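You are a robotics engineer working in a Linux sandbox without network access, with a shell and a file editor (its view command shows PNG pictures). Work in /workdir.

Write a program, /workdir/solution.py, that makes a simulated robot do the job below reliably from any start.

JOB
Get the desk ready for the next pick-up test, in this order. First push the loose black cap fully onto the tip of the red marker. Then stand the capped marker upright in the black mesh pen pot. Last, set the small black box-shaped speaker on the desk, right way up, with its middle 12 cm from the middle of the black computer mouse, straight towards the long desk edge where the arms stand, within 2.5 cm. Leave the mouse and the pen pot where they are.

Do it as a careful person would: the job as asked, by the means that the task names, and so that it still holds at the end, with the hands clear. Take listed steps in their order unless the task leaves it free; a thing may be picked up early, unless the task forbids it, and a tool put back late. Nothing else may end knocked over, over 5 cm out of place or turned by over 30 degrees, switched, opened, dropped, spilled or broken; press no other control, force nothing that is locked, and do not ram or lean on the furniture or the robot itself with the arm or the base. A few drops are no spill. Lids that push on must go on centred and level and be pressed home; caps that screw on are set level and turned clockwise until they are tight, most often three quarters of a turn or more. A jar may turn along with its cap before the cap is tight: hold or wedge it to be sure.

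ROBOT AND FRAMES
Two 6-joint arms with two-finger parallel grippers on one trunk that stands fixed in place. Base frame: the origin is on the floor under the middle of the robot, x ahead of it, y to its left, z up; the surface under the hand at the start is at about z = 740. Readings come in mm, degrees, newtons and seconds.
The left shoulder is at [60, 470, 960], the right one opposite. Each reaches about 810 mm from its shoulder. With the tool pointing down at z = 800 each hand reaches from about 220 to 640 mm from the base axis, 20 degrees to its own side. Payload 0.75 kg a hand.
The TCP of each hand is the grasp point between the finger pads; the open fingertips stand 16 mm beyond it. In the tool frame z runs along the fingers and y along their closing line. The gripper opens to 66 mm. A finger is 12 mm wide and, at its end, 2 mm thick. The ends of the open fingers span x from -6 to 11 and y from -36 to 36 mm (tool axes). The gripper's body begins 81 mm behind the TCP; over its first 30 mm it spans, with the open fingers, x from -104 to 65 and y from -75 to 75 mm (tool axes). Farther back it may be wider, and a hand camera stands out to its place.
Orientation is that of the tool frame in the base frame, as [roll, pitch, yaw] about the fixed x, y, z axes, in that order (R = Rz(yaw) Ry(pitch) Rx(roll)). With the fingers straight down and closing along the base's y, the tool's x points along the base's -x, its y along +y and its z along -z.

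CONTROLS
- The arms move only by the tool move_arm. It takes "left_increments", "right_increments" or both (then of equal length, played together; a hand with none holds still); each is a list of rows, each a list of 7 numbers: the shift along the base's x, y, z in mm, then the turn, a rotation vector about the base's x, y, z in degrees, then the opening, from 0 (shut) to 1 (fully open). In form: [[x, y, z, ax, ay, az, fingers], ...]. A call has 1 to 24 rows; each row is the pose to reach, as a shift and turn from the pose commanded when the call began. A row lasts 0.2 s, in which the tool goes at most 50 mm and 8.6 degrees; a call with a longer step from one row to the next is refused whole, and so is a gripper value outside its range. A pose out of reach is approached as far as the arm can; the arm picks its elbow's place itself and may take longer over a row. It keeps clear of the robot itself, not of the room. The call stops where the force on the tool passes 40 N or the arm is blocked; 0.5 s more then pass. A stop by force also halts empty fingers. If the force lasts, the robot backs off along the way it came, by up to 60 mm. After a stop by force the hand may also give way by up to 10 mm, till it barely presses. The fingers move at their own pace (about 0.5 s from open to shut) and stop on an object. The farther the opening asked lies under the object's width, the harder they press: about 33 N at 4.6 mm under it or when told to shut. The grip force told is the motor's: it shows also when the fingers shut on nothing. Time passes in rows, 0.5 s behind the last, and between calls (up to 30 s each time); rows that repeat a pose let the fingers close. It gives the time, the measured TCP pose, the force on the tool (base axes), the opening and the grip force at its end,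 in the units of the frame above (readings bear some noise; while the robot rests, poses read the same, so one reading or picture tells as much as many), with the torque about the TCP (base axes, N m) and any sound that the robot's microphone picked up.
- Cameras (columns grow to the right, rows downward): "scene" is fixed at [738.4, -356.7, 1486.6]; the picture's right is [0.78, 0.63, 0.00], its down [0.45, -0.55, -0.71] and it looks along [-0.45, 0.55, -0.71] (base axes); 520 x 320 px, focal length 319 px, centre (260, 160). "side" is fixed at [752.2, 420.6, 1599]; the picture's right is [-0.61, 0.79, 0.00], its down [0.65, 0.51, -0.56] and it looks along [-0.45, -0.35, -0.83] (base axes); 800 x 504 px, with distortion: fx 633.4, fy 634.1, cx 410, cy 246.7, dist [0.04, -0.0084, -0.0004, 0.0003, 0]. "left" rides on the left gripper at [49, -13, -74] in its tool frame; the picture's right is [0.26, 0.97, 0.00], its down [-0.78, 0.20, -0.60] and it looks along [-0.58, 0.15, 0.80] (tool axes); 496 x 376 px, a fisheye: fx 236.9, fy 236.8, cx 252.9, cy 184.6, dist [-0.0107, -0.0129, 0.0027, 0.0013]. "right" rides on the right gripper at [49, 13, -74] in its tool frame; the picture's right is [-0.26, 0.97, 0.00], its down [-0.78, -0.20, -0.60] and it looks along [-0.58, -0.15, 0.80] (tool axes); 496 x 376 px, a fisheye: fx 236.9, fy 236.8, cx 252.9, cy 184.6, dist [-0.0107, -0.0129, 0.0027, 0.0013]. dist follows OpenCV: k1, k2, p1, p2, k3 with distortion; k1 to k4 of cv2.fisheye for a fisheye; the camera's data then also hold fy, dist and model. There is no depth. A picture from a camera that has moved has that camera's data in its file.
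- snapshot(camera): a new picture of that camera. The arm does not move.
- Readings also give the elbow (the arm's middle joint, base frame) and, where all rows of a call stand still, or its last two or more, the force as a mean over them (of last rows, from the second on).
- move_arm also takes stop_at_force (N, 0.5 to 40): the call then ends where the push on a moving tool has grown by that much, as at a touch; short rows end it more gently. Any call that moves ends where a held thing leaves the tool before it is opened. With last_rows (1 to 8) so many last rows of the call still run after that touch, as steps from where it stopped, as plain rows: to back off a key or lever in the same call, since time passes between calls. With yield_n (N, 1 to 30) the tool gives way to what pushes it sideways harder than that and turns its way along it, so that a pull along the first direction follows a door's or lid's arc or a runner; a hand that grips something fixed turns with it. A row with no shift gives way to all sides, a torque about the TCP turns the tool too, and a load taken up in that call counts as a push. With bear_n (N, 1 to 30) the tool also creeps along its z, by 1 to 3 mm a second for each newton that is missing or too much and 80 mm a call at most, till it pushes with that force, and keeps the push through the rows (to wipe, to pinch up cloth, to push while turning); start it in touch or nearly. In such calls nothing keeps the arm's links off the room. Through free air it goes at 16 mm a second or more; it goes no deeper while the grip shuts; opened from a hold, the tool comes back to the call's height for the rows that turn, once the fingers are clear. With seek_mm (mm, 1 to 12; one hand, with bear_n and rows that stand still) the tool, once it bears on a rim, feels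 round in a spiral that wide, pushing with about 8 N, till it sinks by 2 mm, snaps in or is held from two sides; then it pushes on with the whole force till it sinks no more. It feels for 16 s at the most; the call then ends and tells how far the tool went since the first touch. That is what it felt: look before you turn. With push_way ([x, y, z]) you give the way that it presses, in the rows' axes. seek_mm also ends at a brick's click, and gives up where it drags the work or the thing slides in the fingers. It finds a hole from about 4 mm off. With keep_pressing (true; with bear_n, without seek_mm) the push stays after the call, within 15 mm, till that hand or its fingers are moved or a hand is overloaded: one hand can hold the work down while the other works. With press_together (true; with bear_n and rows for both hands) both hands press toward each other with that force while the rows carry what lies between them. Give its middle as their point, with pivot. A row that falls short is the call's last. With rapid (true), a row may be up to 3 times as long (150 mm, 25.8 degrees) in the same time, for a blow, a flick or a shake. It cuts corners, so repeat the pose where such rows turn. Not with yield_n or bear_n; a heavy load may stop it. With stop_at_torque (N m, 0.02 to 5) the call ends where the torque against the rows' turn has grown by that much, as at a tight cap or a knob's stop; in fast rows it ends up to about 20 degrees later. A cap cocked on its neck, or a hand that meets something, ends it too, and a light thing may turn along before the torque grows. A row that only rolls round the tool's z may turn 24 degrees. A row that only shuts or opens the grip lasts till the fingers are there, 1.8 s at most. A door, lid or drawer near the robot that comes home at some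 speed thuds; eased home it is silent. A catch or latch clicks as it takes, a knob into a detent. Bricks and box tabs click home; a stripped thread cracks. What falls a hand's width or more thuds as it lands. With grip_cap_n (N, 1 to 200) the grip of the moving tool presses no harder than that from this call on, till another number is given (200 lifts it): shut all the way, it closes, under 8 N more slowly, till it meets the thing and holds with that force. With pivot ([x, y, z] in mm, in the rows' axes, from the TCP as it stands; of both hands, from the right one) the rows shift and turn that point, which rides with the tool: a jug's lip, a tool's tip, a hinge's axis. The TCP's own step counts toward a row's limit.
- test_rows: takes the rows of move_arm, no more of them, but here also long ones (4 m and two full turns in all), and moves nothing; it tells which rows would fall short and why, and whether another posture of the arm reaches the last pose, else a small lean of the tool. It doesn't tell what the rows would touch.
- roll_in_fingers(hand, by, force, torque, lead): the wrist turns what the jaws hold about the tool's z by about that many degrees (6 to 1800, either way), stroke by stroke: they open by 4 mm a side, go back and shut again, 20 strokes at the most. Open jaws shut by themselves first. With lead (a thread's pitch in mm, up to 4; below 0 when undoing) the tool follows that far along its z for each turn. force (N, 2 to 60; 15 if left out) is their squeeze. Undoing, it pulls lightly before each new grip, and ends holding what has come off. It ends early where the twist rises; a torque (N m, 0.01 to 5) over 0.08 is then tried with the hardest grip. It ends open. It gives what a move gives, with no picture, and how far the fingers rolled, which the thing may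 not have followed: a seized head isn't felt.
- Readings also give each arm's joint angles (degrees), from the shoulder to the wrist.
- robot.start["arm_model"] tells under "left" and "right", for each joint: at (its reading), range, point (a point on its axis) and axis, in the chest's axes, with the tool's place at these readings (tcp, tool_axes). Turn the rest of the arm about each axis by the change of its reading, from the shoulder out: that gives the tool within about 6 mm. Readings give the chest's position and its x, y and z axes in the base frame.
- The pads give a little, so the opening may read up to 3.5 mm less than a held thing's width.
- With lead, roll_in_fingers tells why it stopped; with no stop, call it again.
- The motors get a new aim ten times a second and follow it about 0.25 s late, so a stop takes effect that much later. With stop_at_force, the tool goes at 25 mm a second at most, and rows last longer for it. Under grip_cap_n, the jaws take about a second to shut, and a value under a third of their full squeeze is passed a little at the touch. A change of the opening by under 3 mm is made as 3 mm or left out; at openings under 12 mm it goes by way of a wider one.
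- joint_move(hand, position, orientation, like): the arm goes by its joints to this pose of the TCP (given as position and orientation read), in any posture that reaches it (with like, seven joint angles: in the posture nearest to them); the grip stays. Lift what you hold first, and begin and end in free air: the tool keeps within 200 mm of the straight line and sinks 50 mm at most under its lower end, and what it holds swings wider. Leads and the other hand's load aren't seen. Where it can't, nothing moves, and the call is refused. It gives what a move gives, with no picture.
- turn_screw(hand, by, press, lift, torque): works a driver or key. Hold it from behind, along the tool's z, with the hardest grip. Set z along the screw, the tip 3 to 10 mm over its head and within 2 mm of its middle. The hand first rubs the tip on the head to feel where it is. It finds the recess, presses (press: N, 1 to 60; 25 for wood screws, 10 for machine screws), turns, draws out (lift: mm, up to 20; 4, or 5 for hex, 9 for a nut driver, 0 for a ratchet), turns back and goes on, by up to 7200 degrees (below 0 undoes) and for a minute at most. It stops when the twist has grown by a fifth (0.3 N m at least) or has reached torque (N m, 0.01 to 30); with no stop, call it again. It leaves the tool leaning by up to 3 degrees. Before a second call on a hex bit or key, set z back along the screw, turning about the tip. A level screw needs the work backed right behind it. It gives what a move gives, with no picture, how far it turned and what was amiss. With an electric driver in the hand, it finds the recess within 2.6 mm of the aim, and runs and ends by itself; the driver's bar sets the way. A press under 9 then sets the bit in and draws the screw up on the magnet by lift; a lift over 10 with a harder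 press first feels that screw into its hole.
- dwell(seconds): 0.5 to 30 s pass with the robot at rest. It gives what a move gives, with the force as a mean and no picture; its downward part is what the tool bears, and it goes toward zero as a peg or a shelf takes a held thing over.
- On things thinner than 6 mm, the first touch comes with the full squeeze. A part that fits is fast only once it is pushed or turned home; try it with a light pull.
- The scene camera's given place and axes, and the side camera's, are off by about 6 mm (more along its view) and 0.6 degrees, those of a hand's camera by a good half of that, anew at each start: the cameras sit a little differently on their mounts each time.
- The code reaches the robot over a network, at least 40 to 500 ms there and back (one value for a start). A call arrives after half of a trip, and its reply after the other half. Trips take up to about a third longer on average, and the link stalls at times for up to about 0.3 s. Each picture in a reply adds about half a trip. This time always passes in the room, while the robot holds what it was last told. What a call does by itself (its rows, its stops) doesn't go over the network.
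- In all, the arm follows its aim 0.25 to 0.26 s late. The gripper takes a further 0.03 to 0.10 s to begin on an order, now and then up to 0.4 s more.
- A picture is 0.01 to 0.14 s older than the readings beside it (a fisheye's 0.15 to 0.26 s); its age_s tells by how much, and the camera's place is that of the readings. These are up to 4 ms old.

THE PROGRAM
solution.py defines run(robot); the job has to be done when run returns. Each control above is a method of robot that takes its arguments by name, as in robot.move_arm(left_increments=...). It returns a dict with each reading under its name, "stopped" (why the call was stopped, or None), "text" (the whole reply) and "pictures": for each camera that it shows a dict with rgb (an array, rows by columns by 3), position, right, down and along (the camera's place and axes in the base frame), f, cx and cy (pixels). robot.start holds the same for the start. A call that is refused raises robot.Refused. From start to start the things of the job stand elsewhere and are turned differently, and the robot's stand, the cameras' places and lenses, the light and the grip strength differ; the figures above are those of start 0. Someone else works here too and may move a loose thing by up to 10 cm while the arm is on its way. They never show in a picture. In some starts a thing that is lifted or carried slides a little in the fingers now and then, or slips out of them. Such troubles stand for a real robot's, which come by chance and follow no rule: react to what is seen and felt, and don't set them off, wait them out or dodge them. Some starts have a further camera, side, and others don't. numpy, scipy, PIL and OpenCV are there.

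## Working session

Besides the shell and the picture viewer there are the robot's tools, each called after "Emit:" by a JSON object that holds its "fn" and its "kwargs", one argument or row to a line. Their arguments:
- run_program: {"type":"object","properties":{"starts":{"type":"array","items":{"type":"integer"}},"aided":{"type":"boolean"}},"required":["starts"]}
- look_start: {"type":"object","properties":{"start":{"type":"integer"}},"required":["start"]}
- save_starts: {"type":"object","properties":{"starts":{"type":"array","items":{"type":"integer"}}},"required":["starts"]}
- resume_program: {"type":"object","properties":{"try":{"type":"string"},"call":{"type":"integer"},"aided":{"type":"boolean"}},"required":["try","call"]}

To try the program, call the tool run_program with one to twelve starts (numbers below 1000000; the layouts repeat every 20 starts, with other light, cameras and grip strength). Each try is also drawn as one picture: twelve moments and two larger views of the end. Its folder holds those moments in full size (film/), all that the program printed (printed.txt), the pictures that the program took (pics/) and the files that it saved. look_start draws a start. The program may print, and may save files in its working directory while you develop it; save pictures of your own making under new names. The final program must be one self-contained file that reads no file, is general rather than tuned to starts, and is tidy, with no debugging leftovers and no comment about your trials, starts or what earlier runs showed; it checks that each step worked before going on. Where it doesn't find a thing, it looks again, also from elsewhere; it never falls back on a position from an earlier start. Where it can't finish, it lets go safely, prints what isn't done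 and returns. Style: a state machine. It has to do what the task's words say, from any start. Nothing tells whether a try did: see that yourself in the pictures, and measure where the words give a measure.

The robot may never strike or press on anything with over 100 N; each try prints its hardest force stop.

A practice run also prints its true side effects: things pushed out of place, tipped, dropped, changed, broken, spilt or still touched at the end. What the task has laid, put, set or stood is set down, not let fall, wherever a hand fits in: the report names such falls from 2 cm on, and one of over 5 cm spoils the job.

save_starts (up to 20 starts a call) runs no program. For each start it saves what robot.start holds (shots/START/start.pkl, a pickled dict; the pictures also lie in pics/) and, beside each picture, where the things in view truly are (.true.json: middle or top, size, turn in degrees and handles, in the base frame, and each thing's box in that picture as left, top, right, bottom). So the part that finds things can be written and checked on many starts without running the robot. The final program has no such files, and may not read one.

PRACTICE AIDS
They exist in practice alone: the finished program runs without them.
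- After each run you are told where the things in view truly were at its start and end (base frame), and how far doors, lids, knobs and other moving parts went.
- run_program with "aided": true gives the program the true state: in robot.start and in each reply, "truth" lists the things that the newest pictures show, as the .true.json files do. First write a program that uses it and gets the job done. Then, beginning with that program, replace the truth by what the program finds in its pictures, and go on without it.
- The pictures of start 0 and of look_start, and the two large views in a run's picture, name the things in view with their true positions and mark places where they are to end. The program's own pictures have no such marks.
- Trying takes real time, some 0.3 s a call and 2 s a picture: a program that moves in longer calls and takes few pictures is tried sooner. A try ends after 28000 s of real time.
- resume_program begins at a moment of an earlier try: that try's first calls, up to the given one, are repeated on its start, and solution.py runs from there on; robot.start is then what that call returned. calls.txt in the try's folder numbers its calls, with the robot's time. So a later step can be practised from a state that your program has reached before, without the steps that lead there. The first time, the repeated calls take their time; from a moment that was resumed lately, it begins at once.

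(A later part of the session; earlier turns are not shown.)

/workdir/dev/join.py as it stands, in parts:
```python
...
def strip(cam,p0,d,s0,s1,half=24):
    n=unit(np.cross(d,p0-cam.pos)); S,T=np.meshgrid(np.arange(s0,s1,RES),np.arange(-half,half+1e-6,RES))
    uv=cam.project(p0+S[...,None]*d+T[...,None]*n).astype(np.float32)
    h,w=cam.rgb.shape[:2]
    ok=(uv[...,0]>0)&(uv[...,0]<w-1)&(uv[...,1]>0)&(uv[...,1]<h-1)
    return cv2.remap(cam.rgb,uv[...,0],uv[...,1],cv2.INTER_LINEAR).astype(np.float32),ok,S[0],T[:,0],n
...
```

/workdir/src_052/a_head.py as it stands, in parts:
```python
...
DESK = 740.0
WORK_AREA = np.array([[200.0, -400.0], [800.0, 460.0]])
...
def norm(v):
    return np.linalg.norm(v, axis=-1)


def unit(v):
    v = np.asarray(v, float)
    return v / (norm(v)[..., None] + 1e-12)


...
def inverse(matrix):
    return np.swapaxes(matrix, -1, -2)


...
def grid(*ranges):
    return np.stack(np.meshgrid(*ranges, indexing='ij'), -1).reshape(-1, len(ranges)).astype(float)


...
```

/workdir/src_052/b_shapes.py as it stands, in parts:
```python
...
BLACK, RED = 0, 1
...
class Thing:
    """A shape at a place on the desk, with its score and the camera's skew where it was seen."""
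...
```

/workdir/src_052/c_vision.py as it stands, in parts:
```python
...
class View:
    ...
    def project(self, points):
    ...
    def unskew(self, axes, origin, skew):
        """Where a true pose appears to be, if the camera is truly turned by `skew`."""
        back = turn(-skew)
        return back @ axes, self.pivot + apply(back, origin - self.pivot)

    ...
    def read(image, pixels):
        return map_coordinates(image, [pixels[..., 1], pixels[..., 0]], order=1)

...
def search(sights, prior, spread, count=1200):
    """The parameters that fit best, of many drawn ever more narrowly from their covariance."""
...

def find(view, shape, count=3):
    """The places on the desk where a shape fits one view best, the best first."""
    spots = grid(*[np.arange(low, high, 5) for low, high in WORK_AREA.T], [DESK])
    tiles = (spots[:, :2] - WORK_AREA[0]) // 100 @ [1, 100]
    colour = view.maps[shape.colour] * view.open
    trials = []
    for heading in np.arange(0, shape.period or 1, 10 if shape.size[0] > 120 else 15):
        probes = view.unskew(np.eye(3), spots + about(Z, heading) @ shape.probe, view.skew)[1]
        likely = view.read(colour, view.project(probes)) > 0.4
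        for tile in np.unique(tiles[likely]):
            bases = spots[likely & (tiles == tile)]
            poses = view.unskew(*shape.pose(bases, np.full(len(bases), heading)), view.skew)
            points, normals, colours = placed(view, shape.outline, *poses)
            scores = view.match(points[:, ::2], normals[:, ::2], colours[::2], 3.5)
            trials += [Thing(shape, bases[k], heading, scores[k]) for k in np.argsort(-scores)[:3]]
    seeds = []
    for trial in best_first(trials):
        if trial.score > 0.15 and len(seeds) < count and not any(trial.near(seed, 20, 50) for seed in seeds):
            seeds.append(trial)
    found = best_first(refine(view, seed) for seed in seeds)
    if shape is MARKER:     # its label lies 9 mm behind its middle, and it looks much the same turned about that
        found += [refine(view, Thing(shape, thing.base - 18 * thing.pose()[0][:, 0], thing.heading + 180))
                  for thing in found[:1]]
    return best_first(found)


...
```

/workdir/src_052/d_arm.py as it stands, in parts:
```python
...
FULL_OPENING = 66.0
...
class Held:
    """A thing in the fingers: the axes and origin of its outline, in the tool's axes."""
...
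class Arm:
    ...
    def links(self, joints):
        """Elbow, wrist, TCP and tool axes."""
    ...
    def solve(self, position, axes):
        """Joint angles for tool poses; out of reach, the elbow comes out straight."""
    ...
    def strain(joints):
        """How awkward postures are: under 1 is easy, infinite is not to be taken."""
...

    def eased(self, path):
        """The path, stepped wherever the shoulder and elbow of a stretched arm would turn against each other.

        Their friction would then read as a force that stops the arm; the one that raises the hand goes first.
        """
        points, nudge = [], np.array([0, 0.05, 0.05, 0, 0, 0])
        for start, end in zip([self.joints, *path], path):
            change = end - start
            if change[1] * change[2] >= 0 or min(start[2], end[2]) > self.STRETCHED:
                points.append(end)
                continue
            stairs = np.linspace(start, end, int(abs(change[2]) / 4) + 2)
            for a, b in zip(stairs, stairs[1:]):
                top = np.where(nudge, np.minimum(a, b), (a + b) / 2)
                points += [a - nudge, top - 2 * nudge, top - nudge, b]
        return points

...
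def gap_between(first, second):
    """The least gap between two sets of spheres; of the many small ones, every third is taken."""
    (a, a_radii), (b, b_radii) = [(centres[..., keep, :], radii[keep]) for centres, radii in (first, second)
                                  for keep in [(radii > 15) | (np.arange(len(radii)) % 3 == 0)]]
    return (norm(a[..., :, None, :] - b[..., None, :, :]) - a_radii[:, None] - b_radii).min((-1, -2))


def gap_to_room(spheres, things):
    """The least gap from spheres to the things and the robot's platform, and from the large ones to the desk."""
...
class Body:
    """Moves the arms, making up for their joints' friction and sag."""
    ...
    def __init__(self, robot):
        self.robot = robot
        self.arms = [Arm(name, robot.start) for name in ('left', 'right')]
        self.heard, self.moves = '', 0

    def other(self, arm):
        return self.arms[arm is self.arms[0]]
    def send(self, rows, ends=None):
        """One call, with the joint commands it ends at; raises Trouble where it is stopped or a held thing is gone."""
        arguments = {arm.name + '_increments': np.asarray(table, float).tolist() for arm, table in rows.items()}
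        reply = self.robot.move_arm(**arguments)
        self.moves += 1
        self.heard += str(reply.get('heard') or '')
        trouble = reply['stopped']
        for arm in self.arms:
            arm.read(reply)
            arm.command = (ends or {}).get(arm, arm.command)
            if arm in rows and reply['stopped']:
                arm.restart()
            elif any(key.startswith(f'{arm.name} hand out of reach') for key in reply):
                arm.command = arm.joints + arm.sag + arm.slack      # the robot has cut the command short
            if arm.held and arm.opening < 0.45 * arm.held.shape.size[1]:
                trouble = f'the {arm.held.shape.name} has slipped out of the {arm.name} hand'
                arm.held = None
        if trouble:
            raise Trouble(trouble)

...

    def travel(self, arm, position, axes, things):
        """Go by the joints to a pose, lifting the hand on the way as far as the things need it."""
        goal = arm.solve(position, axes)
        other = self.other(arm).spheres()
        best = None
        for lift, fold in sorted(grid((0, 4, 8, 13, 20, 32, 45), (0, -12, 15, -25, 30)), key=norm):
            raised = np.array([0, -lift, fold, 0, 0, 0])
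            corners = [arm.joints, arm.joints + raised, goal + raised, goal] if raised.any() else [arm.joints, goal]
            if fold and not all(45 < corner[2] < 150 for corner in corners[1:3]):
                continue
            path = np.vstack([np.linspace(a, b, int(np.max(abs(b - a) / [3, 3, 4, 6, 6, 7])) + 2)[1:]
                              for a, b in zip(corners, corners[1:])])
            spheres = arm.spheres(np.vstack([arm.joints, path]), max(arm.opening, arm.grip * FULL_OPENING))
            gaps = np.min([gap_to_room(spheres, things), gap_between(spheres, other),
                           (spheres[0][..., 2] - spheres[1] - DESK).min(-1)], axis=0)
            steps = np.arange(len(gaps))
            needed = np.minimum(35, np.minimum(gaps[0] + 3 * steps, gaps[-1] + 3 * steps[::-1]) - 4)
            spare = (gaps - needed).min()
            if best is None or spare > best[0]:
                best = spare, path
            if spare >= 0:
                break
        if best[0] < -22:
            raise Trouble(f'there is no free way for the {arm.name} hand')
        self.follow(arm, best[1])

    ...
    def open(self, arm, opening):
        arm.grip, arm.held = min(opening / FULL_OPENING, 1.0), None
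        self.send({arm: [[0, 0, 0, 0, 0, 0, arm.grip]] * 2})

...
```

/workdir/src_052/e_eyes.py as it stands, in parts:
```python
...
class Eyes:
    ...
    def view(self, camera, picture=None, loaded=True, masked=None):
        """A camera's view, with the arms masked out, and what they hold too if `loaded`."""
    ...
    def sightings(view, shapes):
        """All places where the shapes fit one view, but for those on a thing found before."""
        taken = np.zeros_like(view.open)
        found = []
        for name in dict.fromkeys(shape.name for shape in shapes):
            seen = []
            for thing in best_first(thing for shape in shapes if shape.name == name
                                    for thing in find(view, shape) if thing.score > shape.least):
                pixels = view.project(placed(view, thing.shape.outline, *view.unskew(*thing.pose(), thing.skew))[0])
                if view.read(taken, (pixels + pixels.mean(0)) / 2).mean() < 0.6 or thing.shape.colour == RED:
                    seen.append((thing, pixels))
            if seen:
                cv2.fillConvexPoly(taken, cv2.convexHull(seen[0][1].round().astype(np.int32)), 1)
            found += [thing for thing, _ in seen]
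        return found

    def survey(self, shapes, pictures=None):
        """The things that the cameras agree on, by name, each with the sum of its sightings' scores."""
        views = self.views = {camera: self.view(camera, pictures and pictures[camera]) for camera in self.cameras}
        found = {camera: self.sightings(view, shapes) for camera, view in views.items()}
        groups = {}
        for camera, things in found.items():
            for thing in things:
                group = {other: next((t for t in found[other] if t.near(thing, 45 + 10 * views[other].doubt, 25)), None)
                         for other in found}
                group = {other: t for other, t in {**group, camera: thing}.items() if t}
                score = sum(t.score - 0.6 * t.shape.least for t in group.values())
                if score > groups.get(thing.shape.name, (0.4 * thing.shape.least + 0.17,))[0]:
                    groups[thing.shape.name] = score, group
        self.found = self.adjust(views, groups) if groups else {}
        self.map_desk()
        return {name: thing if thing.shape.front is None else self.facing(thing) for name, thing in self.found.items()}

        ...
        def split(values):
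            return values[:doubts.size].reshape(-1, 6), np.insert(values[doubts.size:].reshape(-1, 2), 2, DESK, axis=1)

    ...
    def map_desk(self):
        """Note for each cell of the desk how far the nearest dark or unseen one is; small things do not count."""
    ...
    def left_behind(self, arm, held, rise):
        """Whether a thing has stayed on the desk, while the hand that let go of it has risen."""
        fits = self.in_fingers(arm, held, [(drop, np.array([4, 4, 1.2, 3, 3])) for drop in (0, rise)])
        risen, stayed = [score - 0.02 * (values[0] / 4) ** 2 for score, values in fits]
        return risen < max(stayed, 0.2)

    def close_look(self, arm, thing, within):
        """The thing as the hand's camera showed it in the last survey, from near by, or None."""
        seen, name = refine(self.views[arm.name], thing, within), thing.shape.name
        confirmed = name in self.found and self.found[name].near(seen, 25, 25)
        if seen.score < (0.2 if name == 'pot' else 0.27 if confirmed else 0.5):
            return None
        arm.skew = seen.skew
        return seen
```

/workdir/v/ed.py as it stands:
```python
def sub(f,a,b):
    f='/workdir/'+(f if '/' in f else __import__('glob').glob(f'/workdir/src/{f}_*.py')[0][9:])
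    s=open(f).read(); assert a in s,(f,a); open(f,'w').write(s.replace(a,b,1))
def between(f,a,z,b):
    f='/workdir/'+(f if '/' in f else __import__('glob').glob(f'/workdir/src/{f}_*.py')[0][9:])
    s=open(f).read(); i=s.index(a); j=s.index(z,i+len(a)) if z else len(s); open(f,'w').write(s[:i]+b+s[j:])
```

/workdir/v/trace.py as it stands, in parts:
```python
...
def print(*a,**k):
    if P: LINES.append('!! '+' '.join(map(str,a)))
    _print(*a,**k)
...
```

```bash
cd /workdir; cat > /tmp/e1.py <<'EOF'
exec(open('/workdir/v/ed.py').read())
sub('e',"score - 0.02 * (values[0] / 4) ** 2 for score","score - min(0.02 * (values[0] / 4) ** 2, 0.15) for score")
# whereabouts
sub('d',"""        self.heard, self.moves = '', 0
""","""        self.heard, self.moves = '', 0
        self.trails = {}    # by a thing's name: the places where it was last seen or carried
""")
sub('d',"""        for arm in self.arms:
            arm.read(reply)
            arm.command = (ends or {}).get(arm, arm.command)
""","""        for arm in self.arms:
            before = arm.position
            arm.read(reply)
            if arm.held:
                self.trails[arm.held.shape.name] = np.linspace(before, arm.position, 5)[:, :2]
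            arm.command = (ends or {}).get(arm, arm.command)
""")
sub('e',"""                score = sum(t.score - 0.6 * t.shape.least for t in group.values())
""","""                strayed = norm(thing.xy - self.body.trails.get(thing.shape.name, thing.xy)).min()
                score = sum(t.score - 0.6 * t.shape.least for t in group.values()) - max(strayed / 200 - 1, 0)
""")
sub('e',"""        self.map_desk()
        return {name""","""        self.body.trails.update({name: thing.xy for name, thing in self.found.items() if thing.score > 0.9})
        self.map_desk()
        return {name""")
sub('e',"""for thing in find(view, shape) if thing.score > shape.least):""","""for thing in find(view, shape, taken) if thing.score > shape.least):""")
sub('c','''def find(view, shape, count=3):
    """The places on the desk where a shape fits one view best, the best first."""
    spots = grid(*[np.arange(low, high, 5) for low, high in WORK_AREA.T], [DESK])
''','''def find(view, shape, taken, count=3):
    """The places where a shape fits one view best, the best first; a black one is not sought in `taken` pixels."""
    spots = grid(*[np.arange(low, high, 5) for low, high in WORK_AREA.T], [DESK])
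    if shape.colour == BLACK:
        middles = view.unskew(np.eye(3), spots + shape.size[2] / 2 * Z, view.skew)[1]
        spots = spots[view.read(taken, view.project(middles)) < 0.5]
''')
sub('e',"""        if seen.score < (0.2 if name == 'pot' else 0.27 if confirmed else 0.5):
""","""        if seen.score < (0.2 if name == 'pot' else 0.27 if confirmed else 0.5) or norm(seen.skew) > 14:
""")
EOF
python3 /tmp/e1.py; grep -h "close " runs/04[5-9]*/trace.txt runs/05*/trace.txt | python3 -c "
import sys,re,numpy as np
v=[]
for l in sys.stdin:
    m=re.search(r'skew \[(.*?)\]',l)
    if m: v.append((np.linalg.norm([float(x) for x in m.group(1).split()]),l.strip()))
v.sort(reverse=True)
print(len(v)); print('\n'.join(f'{a:.1f} {b}' for a,b in v[:25]))
"; ls shots | head -50 | tr '\n' ' '; ls dev/*.pkl; ls v
```

```text
468
23.9 [206 481s]    close cap [728. 389.] h359 s0.53 e[228. 409.] z2 skew [ 8.5 21.1  7.4]
21.2 [229 540s]    close cap [718. 402.] h359 s0.50 e[218. 422.] z2 skew [ 9.6 17.6  7. ]
19.8 [201 472s]    close cap [718. 396.] h357 s0.54 e[218. 416.] z2 skew [ 7.2 17.3  6.5]
19.6 [240 572s]    close cap [721. 400.] h364 s0.54 e[221. 420.] z1 skew [ 8.4 17.2  4.4]
18.7 [218 510s]    close cap [698. 399.] h363 s0.60 e[198. 419.] z1 skew [ 8.  15.8  6.1]
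17.7 [275 654s]    close cap [723. 398.] h176 s0.72 e[223. 418.] z2 skew [ 7.9 15.1  4.8]
17.0 [190 443s]    close cap [722. 388.] h182 s0.62 e[222. 408.] z2 skew [ 5.3 15.5  4.4]
16.7 [253 608s]    close cap [706. 392.] h359 s0.66 e[206. 412.] z2 skew [ 8.7 13.4  5. ]
14.3 [174 402s]    close cap [724. 377.] h358 s0.52 e[224. 397.] z1 skew [ 2.7 13.8  2.6]
13.2 [153 355s]    close cap [737. 370.] h365 s0.54 e[237. 390.] z9 skew [ 0.8 13.2  0.4]
11.5 [293 438s]    close spe [469. 123.] h171 s0.73 e[17. -0.] z6 skew [ 9.5 -3.7 -5.4]
9.8 [287 430s]    close spe [465. 120.] h172 s0.82 e[13. -3.] z4 skew [ 7.8 -3.4 -4.9]
9.8 [129 183s]    close pot [303.  84.] h0 s0.51 e[ 6. -4.] z5 skew [-9.1 -0.9  3.4]
9.4 [38 78s]    close mar [470.  73.] h4 s0.97 e[ 6. 16.] z-6 skew [ 0.6 -9.1 -2.1]
8.5 [11 29s]    close mar [422.  -9.] h-4 s0.92 e[ 9. -9.] z-5 skew [ 0.7 -8.3  1.5]
8.5 [123 175s]    close pot [293.  81.] h0 s0.66 e[-4. -7.] z-2 skew [-7.6 -0.2  3.7]
8.3 [97 189s]    close mar [473.  26.] h3 s0.98 e[ 9. -3.] z-3 skew [ 2.1 -7.6  2.5]
8.2 [11 25s]    close mar [422. -10.] h-4 s0.96 e[  9. -10.] z-5 skew [ 0.5 -8.   1.5]
8.0 [626 1026s]    close cap [498. 150.] h242 s0.90 e[-5. -6.] z-3 skew [-6.8  3.7  2.2]
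8.0 [44 89s]    close mar [471.  24.] h-1 s0.98 e[ 8. -1.] z-3 skew [ 0.7 -7.7  1.9]
7.9 [147 344s]    close cap [739. 373.] h363 s0.51 e[239. 393.] z6 skew [0.2 7.9 0.3]
7.8 [143 210s]    close pot [327. 248.] h0 s0.59 e[7. 9.] z2 skew [ 6.7 -3.8 -1.2]
7.8 [264 505s]    close spe [ 365. -201.] h-51 s0.82 e[-8. -1.] z0 skew [-7.4  2.1  1.1]
7.7 [235 471s]    close spe [ 369. -197.] h-38 s0.86 e[-5. -2.] z-0 skew [-7.6 -0.9  1.1]
7.6 [227 337s]    close spe [294. -86.] h139 s0.88 e[3. 3.] z1 skew [-6.1 -3.2  3.2]
0 1 10 11 12 13 14 15 16 17 18 19 2 3 4 5 6 7 8 9 dev/trav_052_start132.pkl
dev/trav_052_start133.pkl
dev/trav_052_start134.pkl
dev/trav_052_start135.pkl
dev/trav_052_start137.pkl
dev/trav_052_start139.pkl
a.png
b.png
c.png
cl.py
coll.py
creep.py
creep2.py
crop.py
ed.py
fine.py
holds.py
jl.py
l121.py
lb.py
lib.py
mont.py
moves.py
o0.png
o1.png
o1.py
o2.py
o5.png
o7.png
ov.py
peck.py
pl.py
q.py
raw.py
reach.py
replay.py
res.py
rock.py
s161.py
slide.py
slip.py
sp.py
sp_crop.py
sp_pics.py
sp_shine.py
stat1.py
stat2.py
stat3.py
stuck.py
t1.py
t2.py
t3.py
t4.py
t5.py
t6.py
t7.py
th2.py
touch.py
tr.py
trace.py
truehand.py
w1.py
w2.py
way.py
x_loose.py
```

```bash
cd /workdir; cat > /tmp/e2.py <<'EOF'
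exec(open('/workdir/v/ed.py').read())
between('d',"    def travel(self, arm, position, axes, things):","        if best[0] < -22:",'''    def travel(self, arm, position, axes, things):
        """Go by the joints to a pose, lifting the hand on the way as far as the things need it."""
        other = self.other(arm).spheres()
        floor = DESK - 14 * bool(arm.held)      # a load is carried low, in case it slips
        best = None
        for path in arm.paths(arm.solve(position, axes)):
            spheres = arm.spheres(np.vstack([arm.joints, path]), max(arm.opening, arm.grip * FULL_OPENING))
            gaps = np.min([gap_to_room(spheres, things), gap_between(spheres, other),
                           (spheres[0][..., 2] - spheres[1] - floor).min(-1)], axis=0)
            steps = np.arange(len(gaps))
            needed = np.minimum(35, np.minimum(gaps[0] + 3 * steps, gaps[-1] + 3 * steps[::-1]) - 4)
            spare = (gaps - needed).min()
            if best is None or spare > best[0]:
                best = spare, path
            if spare >= 0:
                break
''')
sub('d','''    def eased(self, path):''','''    def paths(self, goal):
        """Ways for the joints to a goal, the lowest first; with a load, they begin with ways at an even height."""
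        def through(*corners):
            return np.vstack([np.linspace(a, b, int(np.max(abs(b - a) / [3, 3, 4, 6, 6, 7])) + 2)[1:]
                              for a, b in zip(corners, corners[1:])])

        direct = through(self.joints, goal)
        if self.held and len(direct) > 5:
            _, _, positions, axes = self.links(direct)
            parts = np.linspace(0, 1, len(direct) + 1)[1:, None]
            positions[:, 2:] = self.position[2] + parts * (positions[-1, 2] - self.position[2])
            inward, bulge = unit((self.shoulder - positions) * [1, 1, 0]), np.minimum(4 * np.minimum(parts, 1 - parts), 1)
            for lift, pull in grid((0, 12, 25, 42, 60), (0, 50, -50, 100, 160)):
                path = self.solve(positions + bulge * (lift * Z + pull * inward), axes)
                if np.isfinite(self.strain(path)).all() and abs(np.diff(path, axis=0)).max() < 15:
                    yield path
        yield direct
        for lift, fold in sorted(grid((0, 2, 4, 8, 13, 20, 32, 45), (0, -12, 15, -25, 30)), key=norm)[1:]:
            corners = np.array([self.joints, goal]) + [0, -lift, fold, 0, 0, 0]
            if not fold or (abs(corners[:, 2] - 97.5) < 52.5).all():
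                yield through(self.joints, *corners, goal)

    def eased(self, path):''')
EOF
python3 /tmp/e2.py
cat > v/travt.py <<'EOF'
import sys,glob,pickle,os,time
def load(src):
    g={'__name__':'x'}
    import types; m=types.ModuleType('m'+src); sys.modules['m'+src]=m; g=m.__dict__
    for f in sorted(glob.glob(f'/workdir/{src}/[a-z]_*.py')): exec(compile(open(f).read(),f,'exec'),g)
    return m
import numpy as np
old,new=load('src_052'),load('src')
start=pickle.load(open('/workdir/shots/0/start.pkl','rb'))
class Rb: pass
def trial(m,run,e):
    call,a,o,p,x,things=e
    r=Rb(); r.start=dict(start); r.start.update({k:v for k,v in pickle.load(open(f'/workdir/runs/{run}/log.pkl','rb'))[0][2].items() if k!='pictures'})
    b=m.Body(r); arm=b.arms[a['name']=='right']
    for A,s in ((arm,a),(b.other(arm),o)):
        for k in 'joints position axes opening grip'.split(): setattr(A,k,s[k])
        A.held=s['held'] and m.Held(getattr(m,s['held'][0]),*s['held'][1:])
    out=[]
    b.follow=lambda arm,path,free=True: out.append(path)
    t=time.time()
    th=[m.Thing(getattr(m,n),base,h) for n,base,h in things]
    b.travel(arm,p,x,th)
    path=np.vstack([arm.joints,out[0]]); _,_,pos,ax=arm.links(path)
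    c=arm.held.spheres(); z=((c[:,:3]@m.inverse(ax)+pos[:,None])[...,2]-c[:,3]).min(-1)-740
    L=np.append(0,m.norm(np.diff(pos,axis=0)))
    sp=arm.spheres(path); g=m.gap_to_room(sp,th)
    return f'n{len(path):2d} L{L.sum():4.0f} z {z[0]:3.0f} {z[-1]:3.0f} max {z.max():3.0f} min {z.min():3.0f} mean {(z*L).sum()/L.sum():3.0f} gap {g.min():3.0f} el {path[:,2].min():.0f} {time.time()-t:.1f}s'
for f in sorted(glob.glob('/workdir/dev/trav_*.pkl')):
    run=os.path.basename(f)[5:-4]
    for e in pickle.load(open(f,'rb')):
        if e[1]['held']: print(run[-3:],e[0],e[1]['held'][0][:4],'|',trial(old,run,e),'|',trial(new,run,e))
EOF
python3 v/travt.py
```

```text
132 33 MARK | n20 L 380 z  23  24 max  98 min  23 mean  64 gap  22 el 81 0.0s | n14 L 250 z  23  24 max  28 min  23 mean  26 gap  22 el 81 0.0s
132 69 CAP | n10 L 149 z  19 161 max 161 min  19 mean  89 gap  47 el 51 0.0s | n10 L 145 z  19 161 max 161 min  19 mean  92 gap  47 el 51 0.0s
132 75 MARK | n27 L 413 z  23 146 max 202 min  23 mean 109 gap  45 el 98 0.0s | n27 L 413 z  23 146 max 202 min  23 mean 109 gap  45 el 98 0.1s
132 139 CAPP | n28 L 553 z 171 127 max 249 min 127 mean 189 gap  22 el 51 0.0s | n28 L 553 z 171 127 max 249 min 127 mean 189 gap  22 el 51 0.1s
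132 209 SPEA | n23 L 306 z  23  27 max  76 min  23 mean  55 gap  44 el 54 0.0s | n19 L 203 z  23  27 max  27 min  23 mean  24 gap  39 el 54 0.0s
133 58 MARK | n25 L 354 z  14  28 max  59 min  14 mean  51 gap  20 el 35 0.0s | n27 L 434 z  14  28 max  98 min  14 mean  80 gap  20 el 35 0.1s
133 122 MARK | n26 L 425 z  14  24 max  98 min  14 mean  64 gap  26 el 58 0.0s | n20 L 295 z  14  24 max  39 min  14 mean  32 gap  26 el 58 0.0s
133 154 CAP | n17 L 309 z  21 175 max 208 min  21 mean 123 gap  44 el 58 0.0s | n13 L 247 z  21 175 max 175 min  21 mean 111 gap  44 el 41 0.0s
133 159 MARK | n27 L 484 z  24  72 max 132 min  24 mean  72 gap  30 el 83 0.0s | n27 L 484 z  24  72 max 132 min  24 mean  72 gap  30 el 83 0.1s
133 213 CAPP | n26 L 415 z  64 127 max 195 min  64 mean 149 gap  56 el 71 0.0s | n20 L 344 z  64 127 max 127 min  64 mean  91 gap  45 el 71 0.0s
133 286 SPEA | n14 L 328 z  16  28 max  77 min  16 mean  60 gap  40 el 43 0.0s | n10 L 247 z  16  28 max  65 min  16 mean  52 gap  36 el 43 0.0s
133 347 SPEA | n47 L1079 z  19  23 max 417 min  19 mean 233 gap  43 el 43 0.1s | n47 L1079 z  19  23 max 417 min  19 mean 233 gap  43 el 43 0.1s
133 364 SPEA | n28 L 852 z  35  28 max 286 min  28 mean 178 gap  63 el 65 0.0s | n28 L 852 z  35  28 max 286 min  28 mean 178 gap  63 el 65 0.1s
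133 435 SPEA | n31 L 429 z  18  27 max 117 min  18 mean  72 gap  49 el 65 0.0s | n25 L 253 z  18  27 max  33 min  18 mean  28 gap  49 el 65 0.0s
134 35 MARK | n24 L 542 z   2  24 max  93 min   2 mean  56 gap  22 el 49 0.0s | n18 L 432 z   2  24 max  68 min   2 mean  50 gap  30 el 49 0.0s
134 62 CAP | n23 L 289 z  14 189 max 230 min  14 mean 127 gap  78 el 74 0.0s | n19 L 189 z  14 189 max 189 min  14 mean 100 gap  78 el 74 0.0s
134 67 MARK | n22 L 337 z  29 130 max 179 min  29 mean 112 gap  43 el 116 0.0s | n16 L 248 z  29 130 max 141 min  29 mean 103 gap  46 el 103 0.0s
134 124 CAPP | n22 L 463 z 143 125 max 240 min 125 mean 183 gap   5 el 64 0.0s | n16 L 296 z 143 125 max 168 min 125 mean 155 gap   5 el 50 0.0s
134 202 SPEA | n41 L 754 z  13  27 max 262 min  13 mean 152 gap  27 el 53 0.0s | n41 L 754 z  13  27 max 262 min  13 mean 152 gap  27 el 53 0.1s
134 280 SPEA | n 2 L  18 z  26  26 max  26 min  26 mean  26 gap  27 el 112 0.0s | n 2 L  18 z  26  26 max  26 min  26 mean  26 gap  27 el 112 0.0s
135 58 MARK | n25 L 562 z   8  24 max 123 min   8 mean  70 gap  17 el 53 0.0s | n17 L 378 z   8  24 max  56 min   8 mean  42 gap  17 el 59 0.0s
135 90 CAP | n12 L 243 z  15 138 max 138 min  15 mean  67 gap  33 el 62 0.0s | n12 L 240 z  15 138 max 138 min  15 mean  75 gap  40 el 62 0.0s
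135 96 MARK | n34 L 799 z  23 116 max 308 min  23 mean 170 gap  39 el 84 0.1s | n34 L 799 z  23 116 max 308 min  23 mean 170 gap  39 el 84 0.1s
135 137 MARK | n34 L 801 z 125  24 max 317 min  24 mean 174 gap  39 el 83 0.1s | n34 L 801 z 125  24 max 317 min  24 mean 174 gap  39 el 83 0.1s
135 144 CAP | n23 L 128 z 130  23 max 130 min  23 mean  70 gap  74 el 108 0.0s | n23 L 128 z 130  23 max 130 min  23 mean  71 gap  74 el 108 0.0s
135 151 CAP | n25 L 210 z  26 171 max 171 min  26 mean  95 gap  78 el 91 0.0s | n25 L 210 z  26 171 max 171 min  26 mean  97 gap  78 el 91 0.0s
135 157 MARK | n32 L 879 z  27 139 max 347 min  27 mean 187 gap  35 el 64 0.0s | n32 L 879 z  27 139 max 347 min  27 mean 187 gap  35 el 64 0.1s
135 235 CAPP | n28 L 526 z 125 127 max 216 min 118 mean 153 gap   9 el 75 0.0s | n20 L 306 z 125 127 max 127 min 104 mean 113 gap   9 el 73 0.0s
135 307 SPEA | n39 L 669 z  36  26 max 207 min  26 mean 129 gap  26 el 57 0.0s | n39 L 669 z  36  26 max 207 min  26 mean 129 gap  26 el 57 0.2s
135 390 SPEA | n23 L 144 z  23  27 max  62 min  23 mean  50 gap  43 el 87 0.0s | n19 L  71 z  23  27 max  27 min  23 mean  26 gap  43 el 87 0.0s
137 30 MARK | n21 L 371 z  12  24 max  93 min  12 mean  60 gap  17 el 79 0.0s | n15 L 242 z  12  24 max  26 min  12 mean  22 gap  17 el 79 0.0s
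137 61 CAP | n13 L 253 z   9 208 max 208 min   9 mean 108 gap  65 el 51 0.0s | n13 L 252 z   9 208 max 208 min   9 mean 113 gap  65 el 51 0.0s
137 67 MARK | n27 L 501 z  23 169 max 227 min  23 mean 115 gap  37 el 98 0.0s | n27 L 501 z  23 169 max 227 min  23 mean 115 gap  37 el 98 0.1s
137 135 CAPP | n26 L 256 z 169 127 max 205 min 127 mean 165 gap  49 el 87 0.0s | n22 L 242 z 169 127 max 169 min 127 mean 141 gap  40 el 72 0.0s
137 203 SPEA | n25 L 375 z  15  28 max  71 min  15 mean  48 gap  43 el 53 0.0s | n21 L 268 z  15  28 max  34 min  15 mean  28 gap  43 el 53 0.0s
137 278 SPEA | n11 L 239 z  21  27 max  63 min  21 mean  55 gap  44 el 69 0.0s | n 7 L 160 z  21  27 max  27 min  21 mean  24 gap  44 el 69 0.0s
139 34 MARK | n20 L 430 z   9  24 max  97 min   9 mean  63 gap  19 el 58 0.0s | n14 L 295 z   9  24 max  37 min   9 mean  30 gap  20 el 58 0.0s
139 70 CAP | n15 L 213 z  10 178 max 178 min  10 mean  82 gap  44 el 57 0.0s | n15 L 199 z  10 178 max 178 min  10 mean  93 gap  44 el 57 0.0s
139 76 MARK | n29 L 466 z  23 156 max 235 min  23 mean 131 gap  27 el 96 0.0s | n29 L 444 z  23 156 max 220 min  23 mean 121 gap  27 el 96 0.1s
139 136 CAPP | n26 L 437 z 176 127 max 218 min 127 mean 172 gap  53 el 76 0.0s | n22 L 402 z 176 127 max 176 min 119 mean 140 gap  40 el 76 0.0s
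139 207 SPEA | n33 L 600 z  31  27 max 166 min  27 mean  99 gap  16 el 48 0.0s | n33 L 557 z  31  27 max 140 min  27 mean  82 gap  16 el 48 0.1s
```

```bash
cd /workdir; cat > v/travd.py <<'EOF'
src=open('/workdir/v/travt.py').read().split("for f in sorted(glob.glob('/workdir/dev")[0]; exec(src)
np.set_printoptions(precision=0,suppress=True,linewidth=200)
m=new
for run,call in [('133',347),('133',364),('134',202),('135',307),('139',207),('135',96),('133',58)]:
    run='052_start'+run
    e=[e for e in pickle.load(open(f'/workdir/dev/trav_{run}.pkl','rb')) if e[0]==call][0]
    call,a,o,p,x,things=e
    r=Rb(); r.start=dict(start); r.start.update({k:v for k,v in pickle.load(open(f'/workdir/runs/{run}/log.pkl','rb'))[0][2].items() if k!='pictures'})
    b=m.Body(r); arm=b.arms[a['name']=='right']
    for A,s in ((arm,a),(b.other(arm),o)):
        for k in 'joints position axes opening grip'.split(): setattr(A,k,s[k])
        A.held=s['held'] and m.Held(getattr(m,s['held'][0]),*s['held'][1:])
    th=[m.Thing(getattr(m,n),base,h) for n,base,h in things]
    print(run,call,arm.name,arm.position,p,arm.joints,arm.solve(p,x),[(n,base[:2]) for n,base,h in things])
    other=b.other(arm).spheres()
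    for i,path in enumerate(arm.paths(arm.solve(p,x))):
        full=np.vstack([arm.joints,path]); sp=arm.spheres(full)
        G=np.array([m.gap_to_room(sp,[]),m.gap_to_room(sp,th),m.gap_between(sp,other),(sp[0][...,2]-sp[1]-726).min(-1)]); gaps=G.min(0); st=np.arange(len(gaps))
        need=np.minimum(35,np.minimum(gaps[0]+3*st,gaps[-1]+3*st[::-1])-4); k=np.argmin(gaps-need)
        pos=arm.links(full)[2]
        if i%3==0 or (gaps-need).min()>=0: print('  ',i,len(path),'zmax %.0f spare %.0f at'%(pos[:,2].max()-740,(gaps-need).min()),k,G[:,k],pos[k])
        if (gaps-need).min()>=0: break
EOF
python3 v/travd.py
```

```text
052_start133 347 left [540. -45. 779.] [294. 325. 783.] [-48.  65.  43.   8.  34. -12.] [-12.  25. 125. -33.  57. 152.] [('MOUSE', array([667., -50.])), ('FULL_POT', array([454., 178.]))]
   0 24 zmax 43 spare -89 at 11 [ 92. -54. 476.  27.] [492. 172. 781.]
   3 24 zmax 43 spare -85 at 6 [ 78. -50. 448.  28.] [456. 141. 780.]
   6 24 zmax 54 spare -84 at 6 [ 90. -49. 432.  40.] [494. 109. 792.]
   9 24 zmax 54 spare -87 at 5 [ 84. -52. 446.  39.] [437. 144. 790.]
   12 24 zmax 67 spare -79 at 13 [117. -44. 481.  52.] [510. 178. 806.]
   15 24 zmax 84 spare -78 at 11 [134. -43. 464.  69.] [492. 172. 823.]
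   18 24 zmax 84 spare -84 at 7 [124. -49. 446.  70.] [449. 159. 822.]
   21 24 zmax 102 spare -82 at 11 [152. -47. 470.  87.] [451. 200. 841.]
   24 24 zmax 102 spare -76 at 5 [124. -41. 435.  79.] [437. 144. 830.]
   27 28 zmax 88 spare -91 at 13 [ 87. -56. 476.  26.] [504. 164. 779.]
   30 32 zmax 43 spare -114 at 9 [-11. -55. 479. -79.] [466. 119. 675.]
   33 32 zmax 59 spare -97 at 13 [ 62. -62. 479.  -7.] [455. 175. 747.]
   36 38 zmax 172 spare -91 at 18 [152. -56. 466.  93.] [459. 192. 846.]
   37 46 zmax 439 spare 4 at 0 [ 52.  43. 361.  33.] [540. -45. 779.]
052_start133 364 left [302. 325. 795.] [294.   5. 788.] [-12.  24. 123. -31.  61. 149.] [-50.  47.  77. -40.  63. 111.] [('MOUSE', array([667., -47.])), ('FULL_POT', array([453., 181.]))]
   0 13 zmax 55 spare -77 at 6 [ 73. -42. 490.  45.] [345. 188. 792.]
   3 13 zmax 55 spare -11 at 11 [ 65.  24. 414.  43.] [288. 108. 789.]
   6 13 zmax 65 spare -89 at 7 [ 84. -54. 433.  56.] [379. 126. 803.]
   9 13 zmax 78 spare -44 at 8 [ 85.  -9. 468.  69.] [310. 174. 816.]
   12 13 zmax 95 spare -64 at 8 [113. -29. 430.  86.] [342. 136. 833.]
   15 13 zmax 95 spare -11 at 11 [ 65.  24. 406.  68.] [288. 108. 815.]
   18 13 zmax 113 spare -54 at 5 [133. -19. 474. 105.] [380. 180. 852.]
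   21 15 zmax 66 spare -68 at 9 [ 83. -33. 437.  55.] [347. 133. 801.]
   24 21 zmax 106 spare -71 at 9 [114. -36. 491.  80.] [412. 178. 829.]
   27 23 zmax 167 spare -24 at 10 [118.  11. 499. 126.] [369. 200. 875.]
   30 21 zmax 55 spare -57 at 4 [-22. -22. 642.  43.] [201. 347. 791.]
   33 23 zmax 238 spare -19 at 8 [153.  16. 533. 169.] [426. 226. 921.]
   36 27 zmax 309 spare 7 at 27 [ 66.  66. 320.  42.] [294.   5. 788.]
052_start134 202 right [484.  92. 774.] [ 360. -204.  789.] [ 50.  63.  53.  27.  21. -35.] [ 60.  36. 105. -47.  63. 144.] [('MOUSE', array([ 483., -208.])), ('FULL_POT', array([309.,  77.]))]
   0 26 zmax 49 spare -37 at 8 [ 75.  -2. 321.  25.] [414.  22. 778.]
   3 26 zmax 49 spare -20 at 3 [ 49.  12. 338.  26.] [428.  34. 776.]
   6 26 zmax 57 spare -31 at 11 [ 98.   4. 302.  37.] [425.  26. 792.]
   9 26 zmax 70 spare -27 at 4 [ 70.   8. 327.  41.] [428.  38. 792.]
   12 26 zmax 70 spare -49 at 20 [-14. -14. 477.  55.] [ 264. -244.  808.]
   15 26 zmax 87 spare -20 at 4 [ 80.  15. 292.  52.] [465.  88. 802.]
   18 26 zmax 105 spare -27 at 4 [ 91.   8. 301.  63.] [446.  63. 813.]
   21 26 zmax 105 spare -19 at 3 [ 77.  13. 327.  54.] [428.  34. 803.]
   24 28 zmax 62 spare -41 at 14 [ 56.  11. 357.  -6.] [389. -34. 748.]
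   27 36 zmax 197 spare -1 at 16 [131.  34. 292. 110.] [417.  16. 863.]
   30 34 zmax 49 spare -92 at 13 [ 12.  12. 398. -57.] [358. -57. 699.]
   33 40 zmax 286 spare 3 at 2 [ 96.  32. 287.  97.] [494. 104. 845.]
052_start135 307 left [467. 127. 797.] [406. -88. 789.] [-24.  44.  91. -72.  53. 120.] [-64.  53.  69.  52.  26. -85.] [('MOUSE', array([ 571., -146.])), ('FULL_POT', array([344., 127.]))]
   0 30 zmax 57 spare -60 at 17 [100. -25. 390.  41.] [437.  67. 792.]
   3 30 zmax 57 spare -87 at 16 [ 90. -52. 436.  41.] [366. 147. 793.]
   6 30 zmax 67 spare -81 at 12 [110. -46. 431.  52.] [394. 132. 806.]
   9 30 zmax 67 spare -84 at 22 [ 46. -49. 430.  52.] [337. 142. 803.]
   12 30 zmax 80 spare -20 at 5 [ 87.  15. 445.  61.] [462.  91. 812.]
   15 30 zmax 97 spare -48 at 7 [119. -13. 434.  82.] [432. 110. 834.]
   18 30 zmax 97 spare -83 at 17 [ 90. -48. 418.  83.] [368. 140. 834.]
   21 30 zmax 115 spare -61 at 12 [130. -26. 419. 100.] [394. 132. 854.]
   24 30 zmax 115 spare -84 at 22 [ 46. -49. 419. 100.] [337. 142. 851.]
   27 34 zmax 95 spare -60 at 13 [ 68. -25. 428.  17.] [440.  91. 770.]
   30 38 zmax 158 spare -11 at 14 [103.  24. 408.  68.] [492.  55. 818.]
   33 38 zmax 233 spare 4 at 0 [ 46.  26. 507.  50.] [467. 127. 797.]
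052_start139 207 left [486. 161. 793.] [ 441. -101.  789.] [-20.  58.  62. -49.  82. 122.] [-59.  57.  60.  26.  21. -44.] [('MOUSE', array([ 564., -104.])), ('FULL_POT', array([395., 182.]))]
   0 24 zmax 53 spare -43 at 8 [ 91.  -8. 444.  37.] [486. 112. 791.]
   3 24 zmax 53 spare -89 at 15 [ 93. -54. 439.  36.] [380. 154. 790.]
   6 24 zmax 64 spare -84 at 9 [106. -49. 458.  49.] [412. 169. 803.]
   9 24 zmax 77 spare -67 at 8 [116. -32. 447.  62.] [448. 144. 816.]
   12 24 zmax 94 spare -26 at 6 [123.   4. 450.  81.] [484. 126. 834.]
   15 24 zmax 94 spare -84 at 14 [ 96. -49. 435.  78.] [378. 165. 832.]
   18 24 zmax 112 spare -82 at 6 [141. -51. 475.  99.] [406. 189. 852.]
   21 26 zmax 73 spare -41 at 8 [ 55.  -6. 462.   7.] [491. 116. 760.]
   24 32 zmax 138 spare -2 at 11 [ 93.  33. 443.  51.] [539.  87. 802.]
   25 32 zmax 164 spare 4 at 11 [114.  39. 435.  73.] [543.  84. 824.]
052_start135 96 left [291. 355. 784.] [331. -89. 874.] [-30.  23. 122.   5.  60.   6.] [ -50.   46.   84. -101.   51. -126.] [('MOUSE', array([ 552., -134.])), ('POT', array([326., 138.])), ('SPEAKER', array([450., 134.]))]
   0 19 zmax 134 spare -71 at 10 [ 71. -36. 286.  76.] [302.  98. 831.]
   3 19 zmax 134 spare -64 at 5 [-29. -29. 459.  60.] [224. 299. 808.]
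   6 19 zmax 134 spare -48 at 12 [ 55. -13. 291.  92.] [282.  93. 853.]
   9 19 zmax 134 spare -97 at 5 [-62. -62. 514.  72.] [182. 342. 820.]
   12 19 zmax 136 spare -55 at 6 [ 76. -20. 310.  92.] [327. 162. 837.]
   15 19 zmax 152 spare -31 at 8 [ 55.   4. 321. 115.] [298. 148. 864.]
   18 19 zmax 152 spare -64 at 5 [-29. -29. 461. 102.] [224. 299. 850.]
   21 19 zmax 170 spare -30 at 5 [  5.   5. 419. 120.] [258. 263. 868.]
   24 19 zmax 170 spare -74 at 3 [-39. -39. 497.  87.] [213. 343. 836.]
   27 23 zmax 176 spare -78 at 11 [ 71. -43. 296.  66.] [308. 116. 818.]
   30 27 zmax 233 spare -66 at 10 [116. -31. 309.  80.] [364. 149. 832.]
   33 27 zmax 301 spare -35 at 9 [125.  -0. 335. 112.] [375. 169. 872.]
   36 27 zmax 134 spare -82 at 7 [-47. -47. 478.  27.] [207. 333. 776.]
   39 29 zmax 176 spare -58 at 8 [-23. -23. 465.  62.] [229. 319. 809.]
   40 33 zmax 345 spare 4 at 12 [ 81.  39. 381. 140.] [328. 202. 901.]
052_start133 58 left [546. 115. 774.] [282.  74. 787.] [-42.  66.  35.  18.  77. 138.] [-60.  44.  78.  -2.  74.   1.] [('MOUSE', array([666., -44.])), ('POT', array([453., 184.])), ('SPEAKER', array([675., 134.])), ('CAP', array([551.,  33.]))]
   0 20 zmax 47 spare -12 at 5 [ 97.  19. 378.  31.] [484.  88. 777.]
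   3 20 zmax 47 spare -57 at 4 [ 91. -30. 434.  30.] [400. 176. 777.]
   6 20 zmax 56 spare -66 at 5 [106. -35. 414.  43.] [410. 155. 789.]
   9 20 zmax 69 spare -39 at 7 [125.  -4. 378.  56.] [423. 115. 804.]
   12 20 zmax 86 spare -4 at 9 [142.  31. 329.  74.] [432.  74. 822.]
   15 20 zmax 86 spare -57 at 4 [ 91. -30. 428.  64.] [400. 176. 810.]
   18 20 zmax 104 spare -55 at 6 [101. -21. 403.  91.] [399. 152. 838.]
   21 22 zmax 63 spare -9 at 6 [113.  25. 375.  48.] [489.  83. 794.]
   23 26 zmax 119 spare 3 at 25 [ 31.  31. 315.  63.] [286.  68. 808.]
```

```bash
cd /workdir; cat > /tmp/e3.py <<'EOF'
exec(open('/workdir/v/ed.py').read())
between('d',"    def paths(self, goal):","    def eased(self, path):",'''    def paths(self, goal):
        """Ways for the joints to a goal, the least bent first; with a load, the lowest first."""
        def through(*corners):
            return np.vstack([np.linspace(a, b, int(np.max(abs(b - a) / [3, 3, 4, 6, 6, 7])) + 2)[1:]
                              for a, b in zip(corners, corners[1:])])

        paths = [through(self.joints, goal)]
        for lift, fold in sorted(grid((0, 4, 8, 13, 20, 32, 45), (0, -12, 15, -25, 30)), key=norm)[1:]:
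            corners = np.array([self.joints, goal]) + [0, -lift, fold, 0, 0, 0]
            if not fold or all(45 < corner[2] < 150 for corner in corners):
                paths.append(through(self.joints, *corners, goal))
        if not self.held or len(paths[0]) < 6:
            return paths
        _, _, positions, axes = self.links(paths[0])
        parts, chord = np.linspace(0, 1, len(axes) + 1)[1:, None], positions[-1] - self.position
        bulge, aside = np.minimum(4 * np.minimum(parts, 1 - parts), 1), unit(np.cross(Z, chord))
        for lift, swerve in grid((0, 15, 35, 60, 95, 140, 190), (0, 45, -45, 90, -90, 140, -140)):
            path = self.solve(self.position + parts * chord + bulge * (lift * Z + swerve * aside), axes)
            if np.isfinite(self.strain(path)).all() and abs(np.diff(np.vstack([self.joints, path]), axis=0)).max() < 18:
                paths.append(path)
        return sorted(paths, key=self.height_of)

    def height_of(self, path):
        """How high a path takes the tool, with something added for its length and for dipping under its ends."""
        positions = self.links(np.vstack([self.joints, path]))[2]
        heights = positions[:, 2]
        dip = heights[[0, -1]].min() - heights.min()
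        return heights.mean() + 3 * dip + norm(np.diff(positions, axis=0)).sum() / 12

''')
EOF
python3 /tmp/e3.py; python3 v/travt.py
```

```text
132 33 MARK | n20 L 380 z  23  24 max  98 min  23 mean  64 gap  22 el 81 0.0s | n14 L 247 z  23  24 max  31 min  23 mean  29 gap  22 el 81 0.0s
132 69 CAP | n10 L 149 z  19 161 max 161 min  19 mean  89 gap  47 el 51 0.0s | n10 L 149 z  19 161 max 161 min  19 mean  89 gap  47 el 51 0.0s
132 75 MARK | n27 L 413 z  23 146 max 202 min  23 mean 109 gap  45 el 98 0.0s | n19 L 181 z  23 146 max 146 min  23 mean  84 gap  43 el 108 0.0s
132 139 CAPP | n28 L 553 z 171 127 max 249 min 127 mean 189 gap  22 el 51 0.0s | n20 L 381 z 171 127 max 171 min 124 mean 144 gap  22 el 62 0.0s
132 209 SPEA | n23 L 306 z  23  27 max  76 min  23 mean  55 gap  44 el 54 0.0s | n19 L 203 z  23  27 max  27 min  23 mean  24 gap  39 el 54 0.0s
133 58 MARK | n25 L 354 z  14  28 max  59 min  14 mean  51 gap  20 el 35 0.0s | n27 L 434 z  14  28 max  98 min  14 mean  80 gap  20 el 35 0.1s
133 122 MARK | n26 L 425 z  14  24 max  98 min  14 mean  64 gap  26 el 58 0.0s | n20 L 312 z  14  24 max  29 min  14 mean  24 gap  26 el 58 0.0s
133 154 CAP | n17 L 309 z  21 175 max 208 min  21 mean 123 gap  44 el 58 0.0s | n13 L 217 z  21 175 max 175 min  21 mean 100 gap  44 el 58 0.0s
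133 159 MARK | n27 L 484 z  24  72 max 132 min  24 mean  72 gap  30 el 83 0.0s | n19 L 266 z  24  72 max  72 min  24 mean  47 gap  30 el 91 0.0s
133 213 CAPP | n26 L 415 z  64 127 max 195 min  64 mean 149 gap  56 el 71 0.0s | n20 L 361 z  64 127 max 127 min  64 mean  91 gap  51 el 71 0.0s
133 286 SPEA | n14 L 328 z  16  28 max  77 min  16 mean  60 gap  40 el 43 0.0s | n10 L 239 z  16  28 max  58 min  16 mean  47 gap  36 el 43 0.0s
133 347 SPEA | n47 L1079 z  19  23 max 417 min  19 mean 233 gap  43 el 43 0.1s | n25 L 565 z  19  23 max 111 min  19 mean  82 gap  43 el 43 0.1s
133 364 SPEA | n28 L 852 z  35  28 max 286 min  28 mean 178 gap  63 el 65 0.0s | n14 L 404 z  35  28 max 127 min  28 mean  96 gap  36 el 77 0.1s
133 435 SPEA | n31 L 429 z  18  27 max 117 min  18 mean  72 gap  49 el 65 0.0s | n25 L 252 z  18  27 max  36 min  18 mean  31 gap  49 el 65 0.0s
134 35 MARK | n24 L 542 z   2  24 max  93 min   2 mean  56 gap  22 el 49 0.0s | n18 L 477 z   2  24 max  68 min   2 mean  48 gap  23 el 49 0.1s
134 62 CAP | n23 L 289 z  14 189 max 230 min  14 mean 127 gap  78 el 74 0.0s | n19 L 169 z  14 189 max 189 min  14 mean 102 gap  78 el 62 0.0s
134 67 MARK | n22 L 337 z  29 130 max 179 min  29 mean 112 gap  43 el 116 0.0s | n16 L 214 z  29 130 max 130 min  29 mean  83 gap  39 el 110 0.0s
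134 124 CAPP | n22 L 463 z 143 125 max 240 min 125 mean 183 gap   5 el 64 0.0s | n16 L 289 z 143 125 max 161 min 125 mean 148 gap   5 el 51 0.0s
134 202 SPEA | n41 L 754 z  13  27 max 262 min  13 mean 152 gap  27 el 53 0.0s | n27 L 422 z  13  27 max 112 min  13 mean  81 gap  27 el 53 0.1s
134 280 SPEA | n 2 L  18 z  26  26 max  26 min  26 mean  26 gap  27 el 112 0.0s | n 2 L  18 z  26  26 max  26 min  26 mean  26 gap  27 el 112 0.0s
135 58 MARK | n25 L 562 z   8  24 max 123 min   8 mean  70 gap  17 el 53 0.0s | n25 L 503 z   8  24 max  81 min   8 mean  43 gap  17 el 53 0.1s
135 90 CAP | n12 L 243 z  15 138 max 138 min  15 mean  67 gap  33 el 62 0.0s | n12 L 237 z  15 138 max 138 min  15 mean  79 gap  51 el 62 0.0s
135 96 MARK | n34 L 799 z  23 116 max 308 min  23 mean 170 gap  39 el 84 0.0s | n20 L 520 z  23 116 max 169 min  23 mean 132 gap  42 el 84 0.1s
135 137 MARK | n34 L 801 z 125  24 max 317 min  24 mean 174 gap  39 el 83 0.0s | n20 L 519 z 125  24 max 176 min  24 mean 129 gap  44 el 83 0.1s
135 144 CAP | n23 L 128 z 130  23 max 130 min  23 mean  70 gap  74 el 108 0.0s | n23 L 128 z 130  23 max 130 min  23 mean  70 gap  74 el 108 0.0s
135 151 CAP | n25 L 210 z  26 171 max 171 min  26 mean  95 gap  78 el 91 0.0s | n25 L 210 z  26 171 max 171 min  26 mean  95 gap  78 el 91 0.0s
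135 157 MARK | n32 L 879 z  27 139 max 347 min  27 mean 187 gap  35 el 64 0.0s | n22 L 616 z  27 139 max 156 min  27 mean 121 gap  36 el 57 0.1s
135 235 CAPP | n28 L 526 z 125 127 max 216 min 118 mean 153 gap   9 el 75 0.0s | n20 L 307 z 125 127 max 127 min 104 mean 112 gap   9 el 74 0.0s
135 307 SPEA | n39 L 669 z  36  26 max 207 min  26 mean 129 gap  26 el 57 0.0s | n31 L 270 z  36  26 max  63 min  26 mean  53 gap  26 el 40 0.0s
135 390 SPEA | n23 L 144 z  23  27 max  62 min  23 mean  50 gap  43 el 87 0.0s | n19 L  71 z  23  27 max  27 min  23 mean  26 gap  43 el 87 0.0s
137 30 MARK | n21 L 371 z  12  24 max  93 min  12 mean  60 gap  17 el 79 0.0s | n15 L 241 z  12  24 max  29 min  12 mean  24 gap  17 el 79 0.0s
137 61 CAP | n13 L 253 z   9 208 max 208 min   9 mean 108 gap  65 el 51 0.0s | n13 L 253 z   9 208 max 208 min   9 mean 108 gap  65 el 51 0.0s
137 67 MARK | n27 L 501 z  23 169 max 227 min  23 mean 115 gap  37 el 98 0.0s | n19 L 272 z  23 169 max 169 min  23 mean  93 gap  38 el 102 0.0s
137 135 CAPP | n26 L 256 z 169 127 max 205 min 127 mean 165 gap  49 el 87 0.0s | n22 L 296 z 169 127 max 169 min 119 mean 136 gap  49 el 63 0.0s
137 203 SPEA | n25 L 375 z  15  28 max  71 min  15 mean  48 gap  43 el 53 0.0s | n21 L 269 z  15  28 max  37 min  15 mean  31 gap  43 el 53 0.0s
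137 278 SPEA | n11 L 239 z  21  27 max  63 min  21 mean  55 gap  44 el 69 0.0s | n 7 L 159 z  21  27 max  27 min  21 mean  24 gap  44 el 69 0.0s
139 34 MARK | n20 L 430 z   9  24 max  97 min   9 mean  63 gap  19 el 58 0.0s | n14 L 289 z   9  24 max  28 min   9 mean  22 gap  20 el 58 0.0s
139 70 CAP | n15 L 213 z  10 178 max 178 min  10 mean  82 gap  44 el 57 0.0s | n15 L 213 z  10 178 max 178 min  10 mean  82 gap  44 el 57 0.0s
139 76 MARK | n29 L 466 z  23 156 max 235 min  23 mean 131 gap  27 el 96 0.0s | n21 L 184 z  23 156 max 156 min  23 mean  86 gap  27 el 101 0.0s
139 136 CAPP | n26 L 437 z 176 127 max 218 min 127 mean 172 gap  53 el 76 0.0s | n22 L 431 z 176 127 max 176 min 119 mean 136 gap  36 el 58 0.0s
139 207 SPEA | n33 L 600 z  31  27 max 166 min  27 mean  99 gap  16 el 48 0.0s | n33 L 600 z  31  27 max 166 min  27 mean  99 gap  16 el 48 0.1s
```

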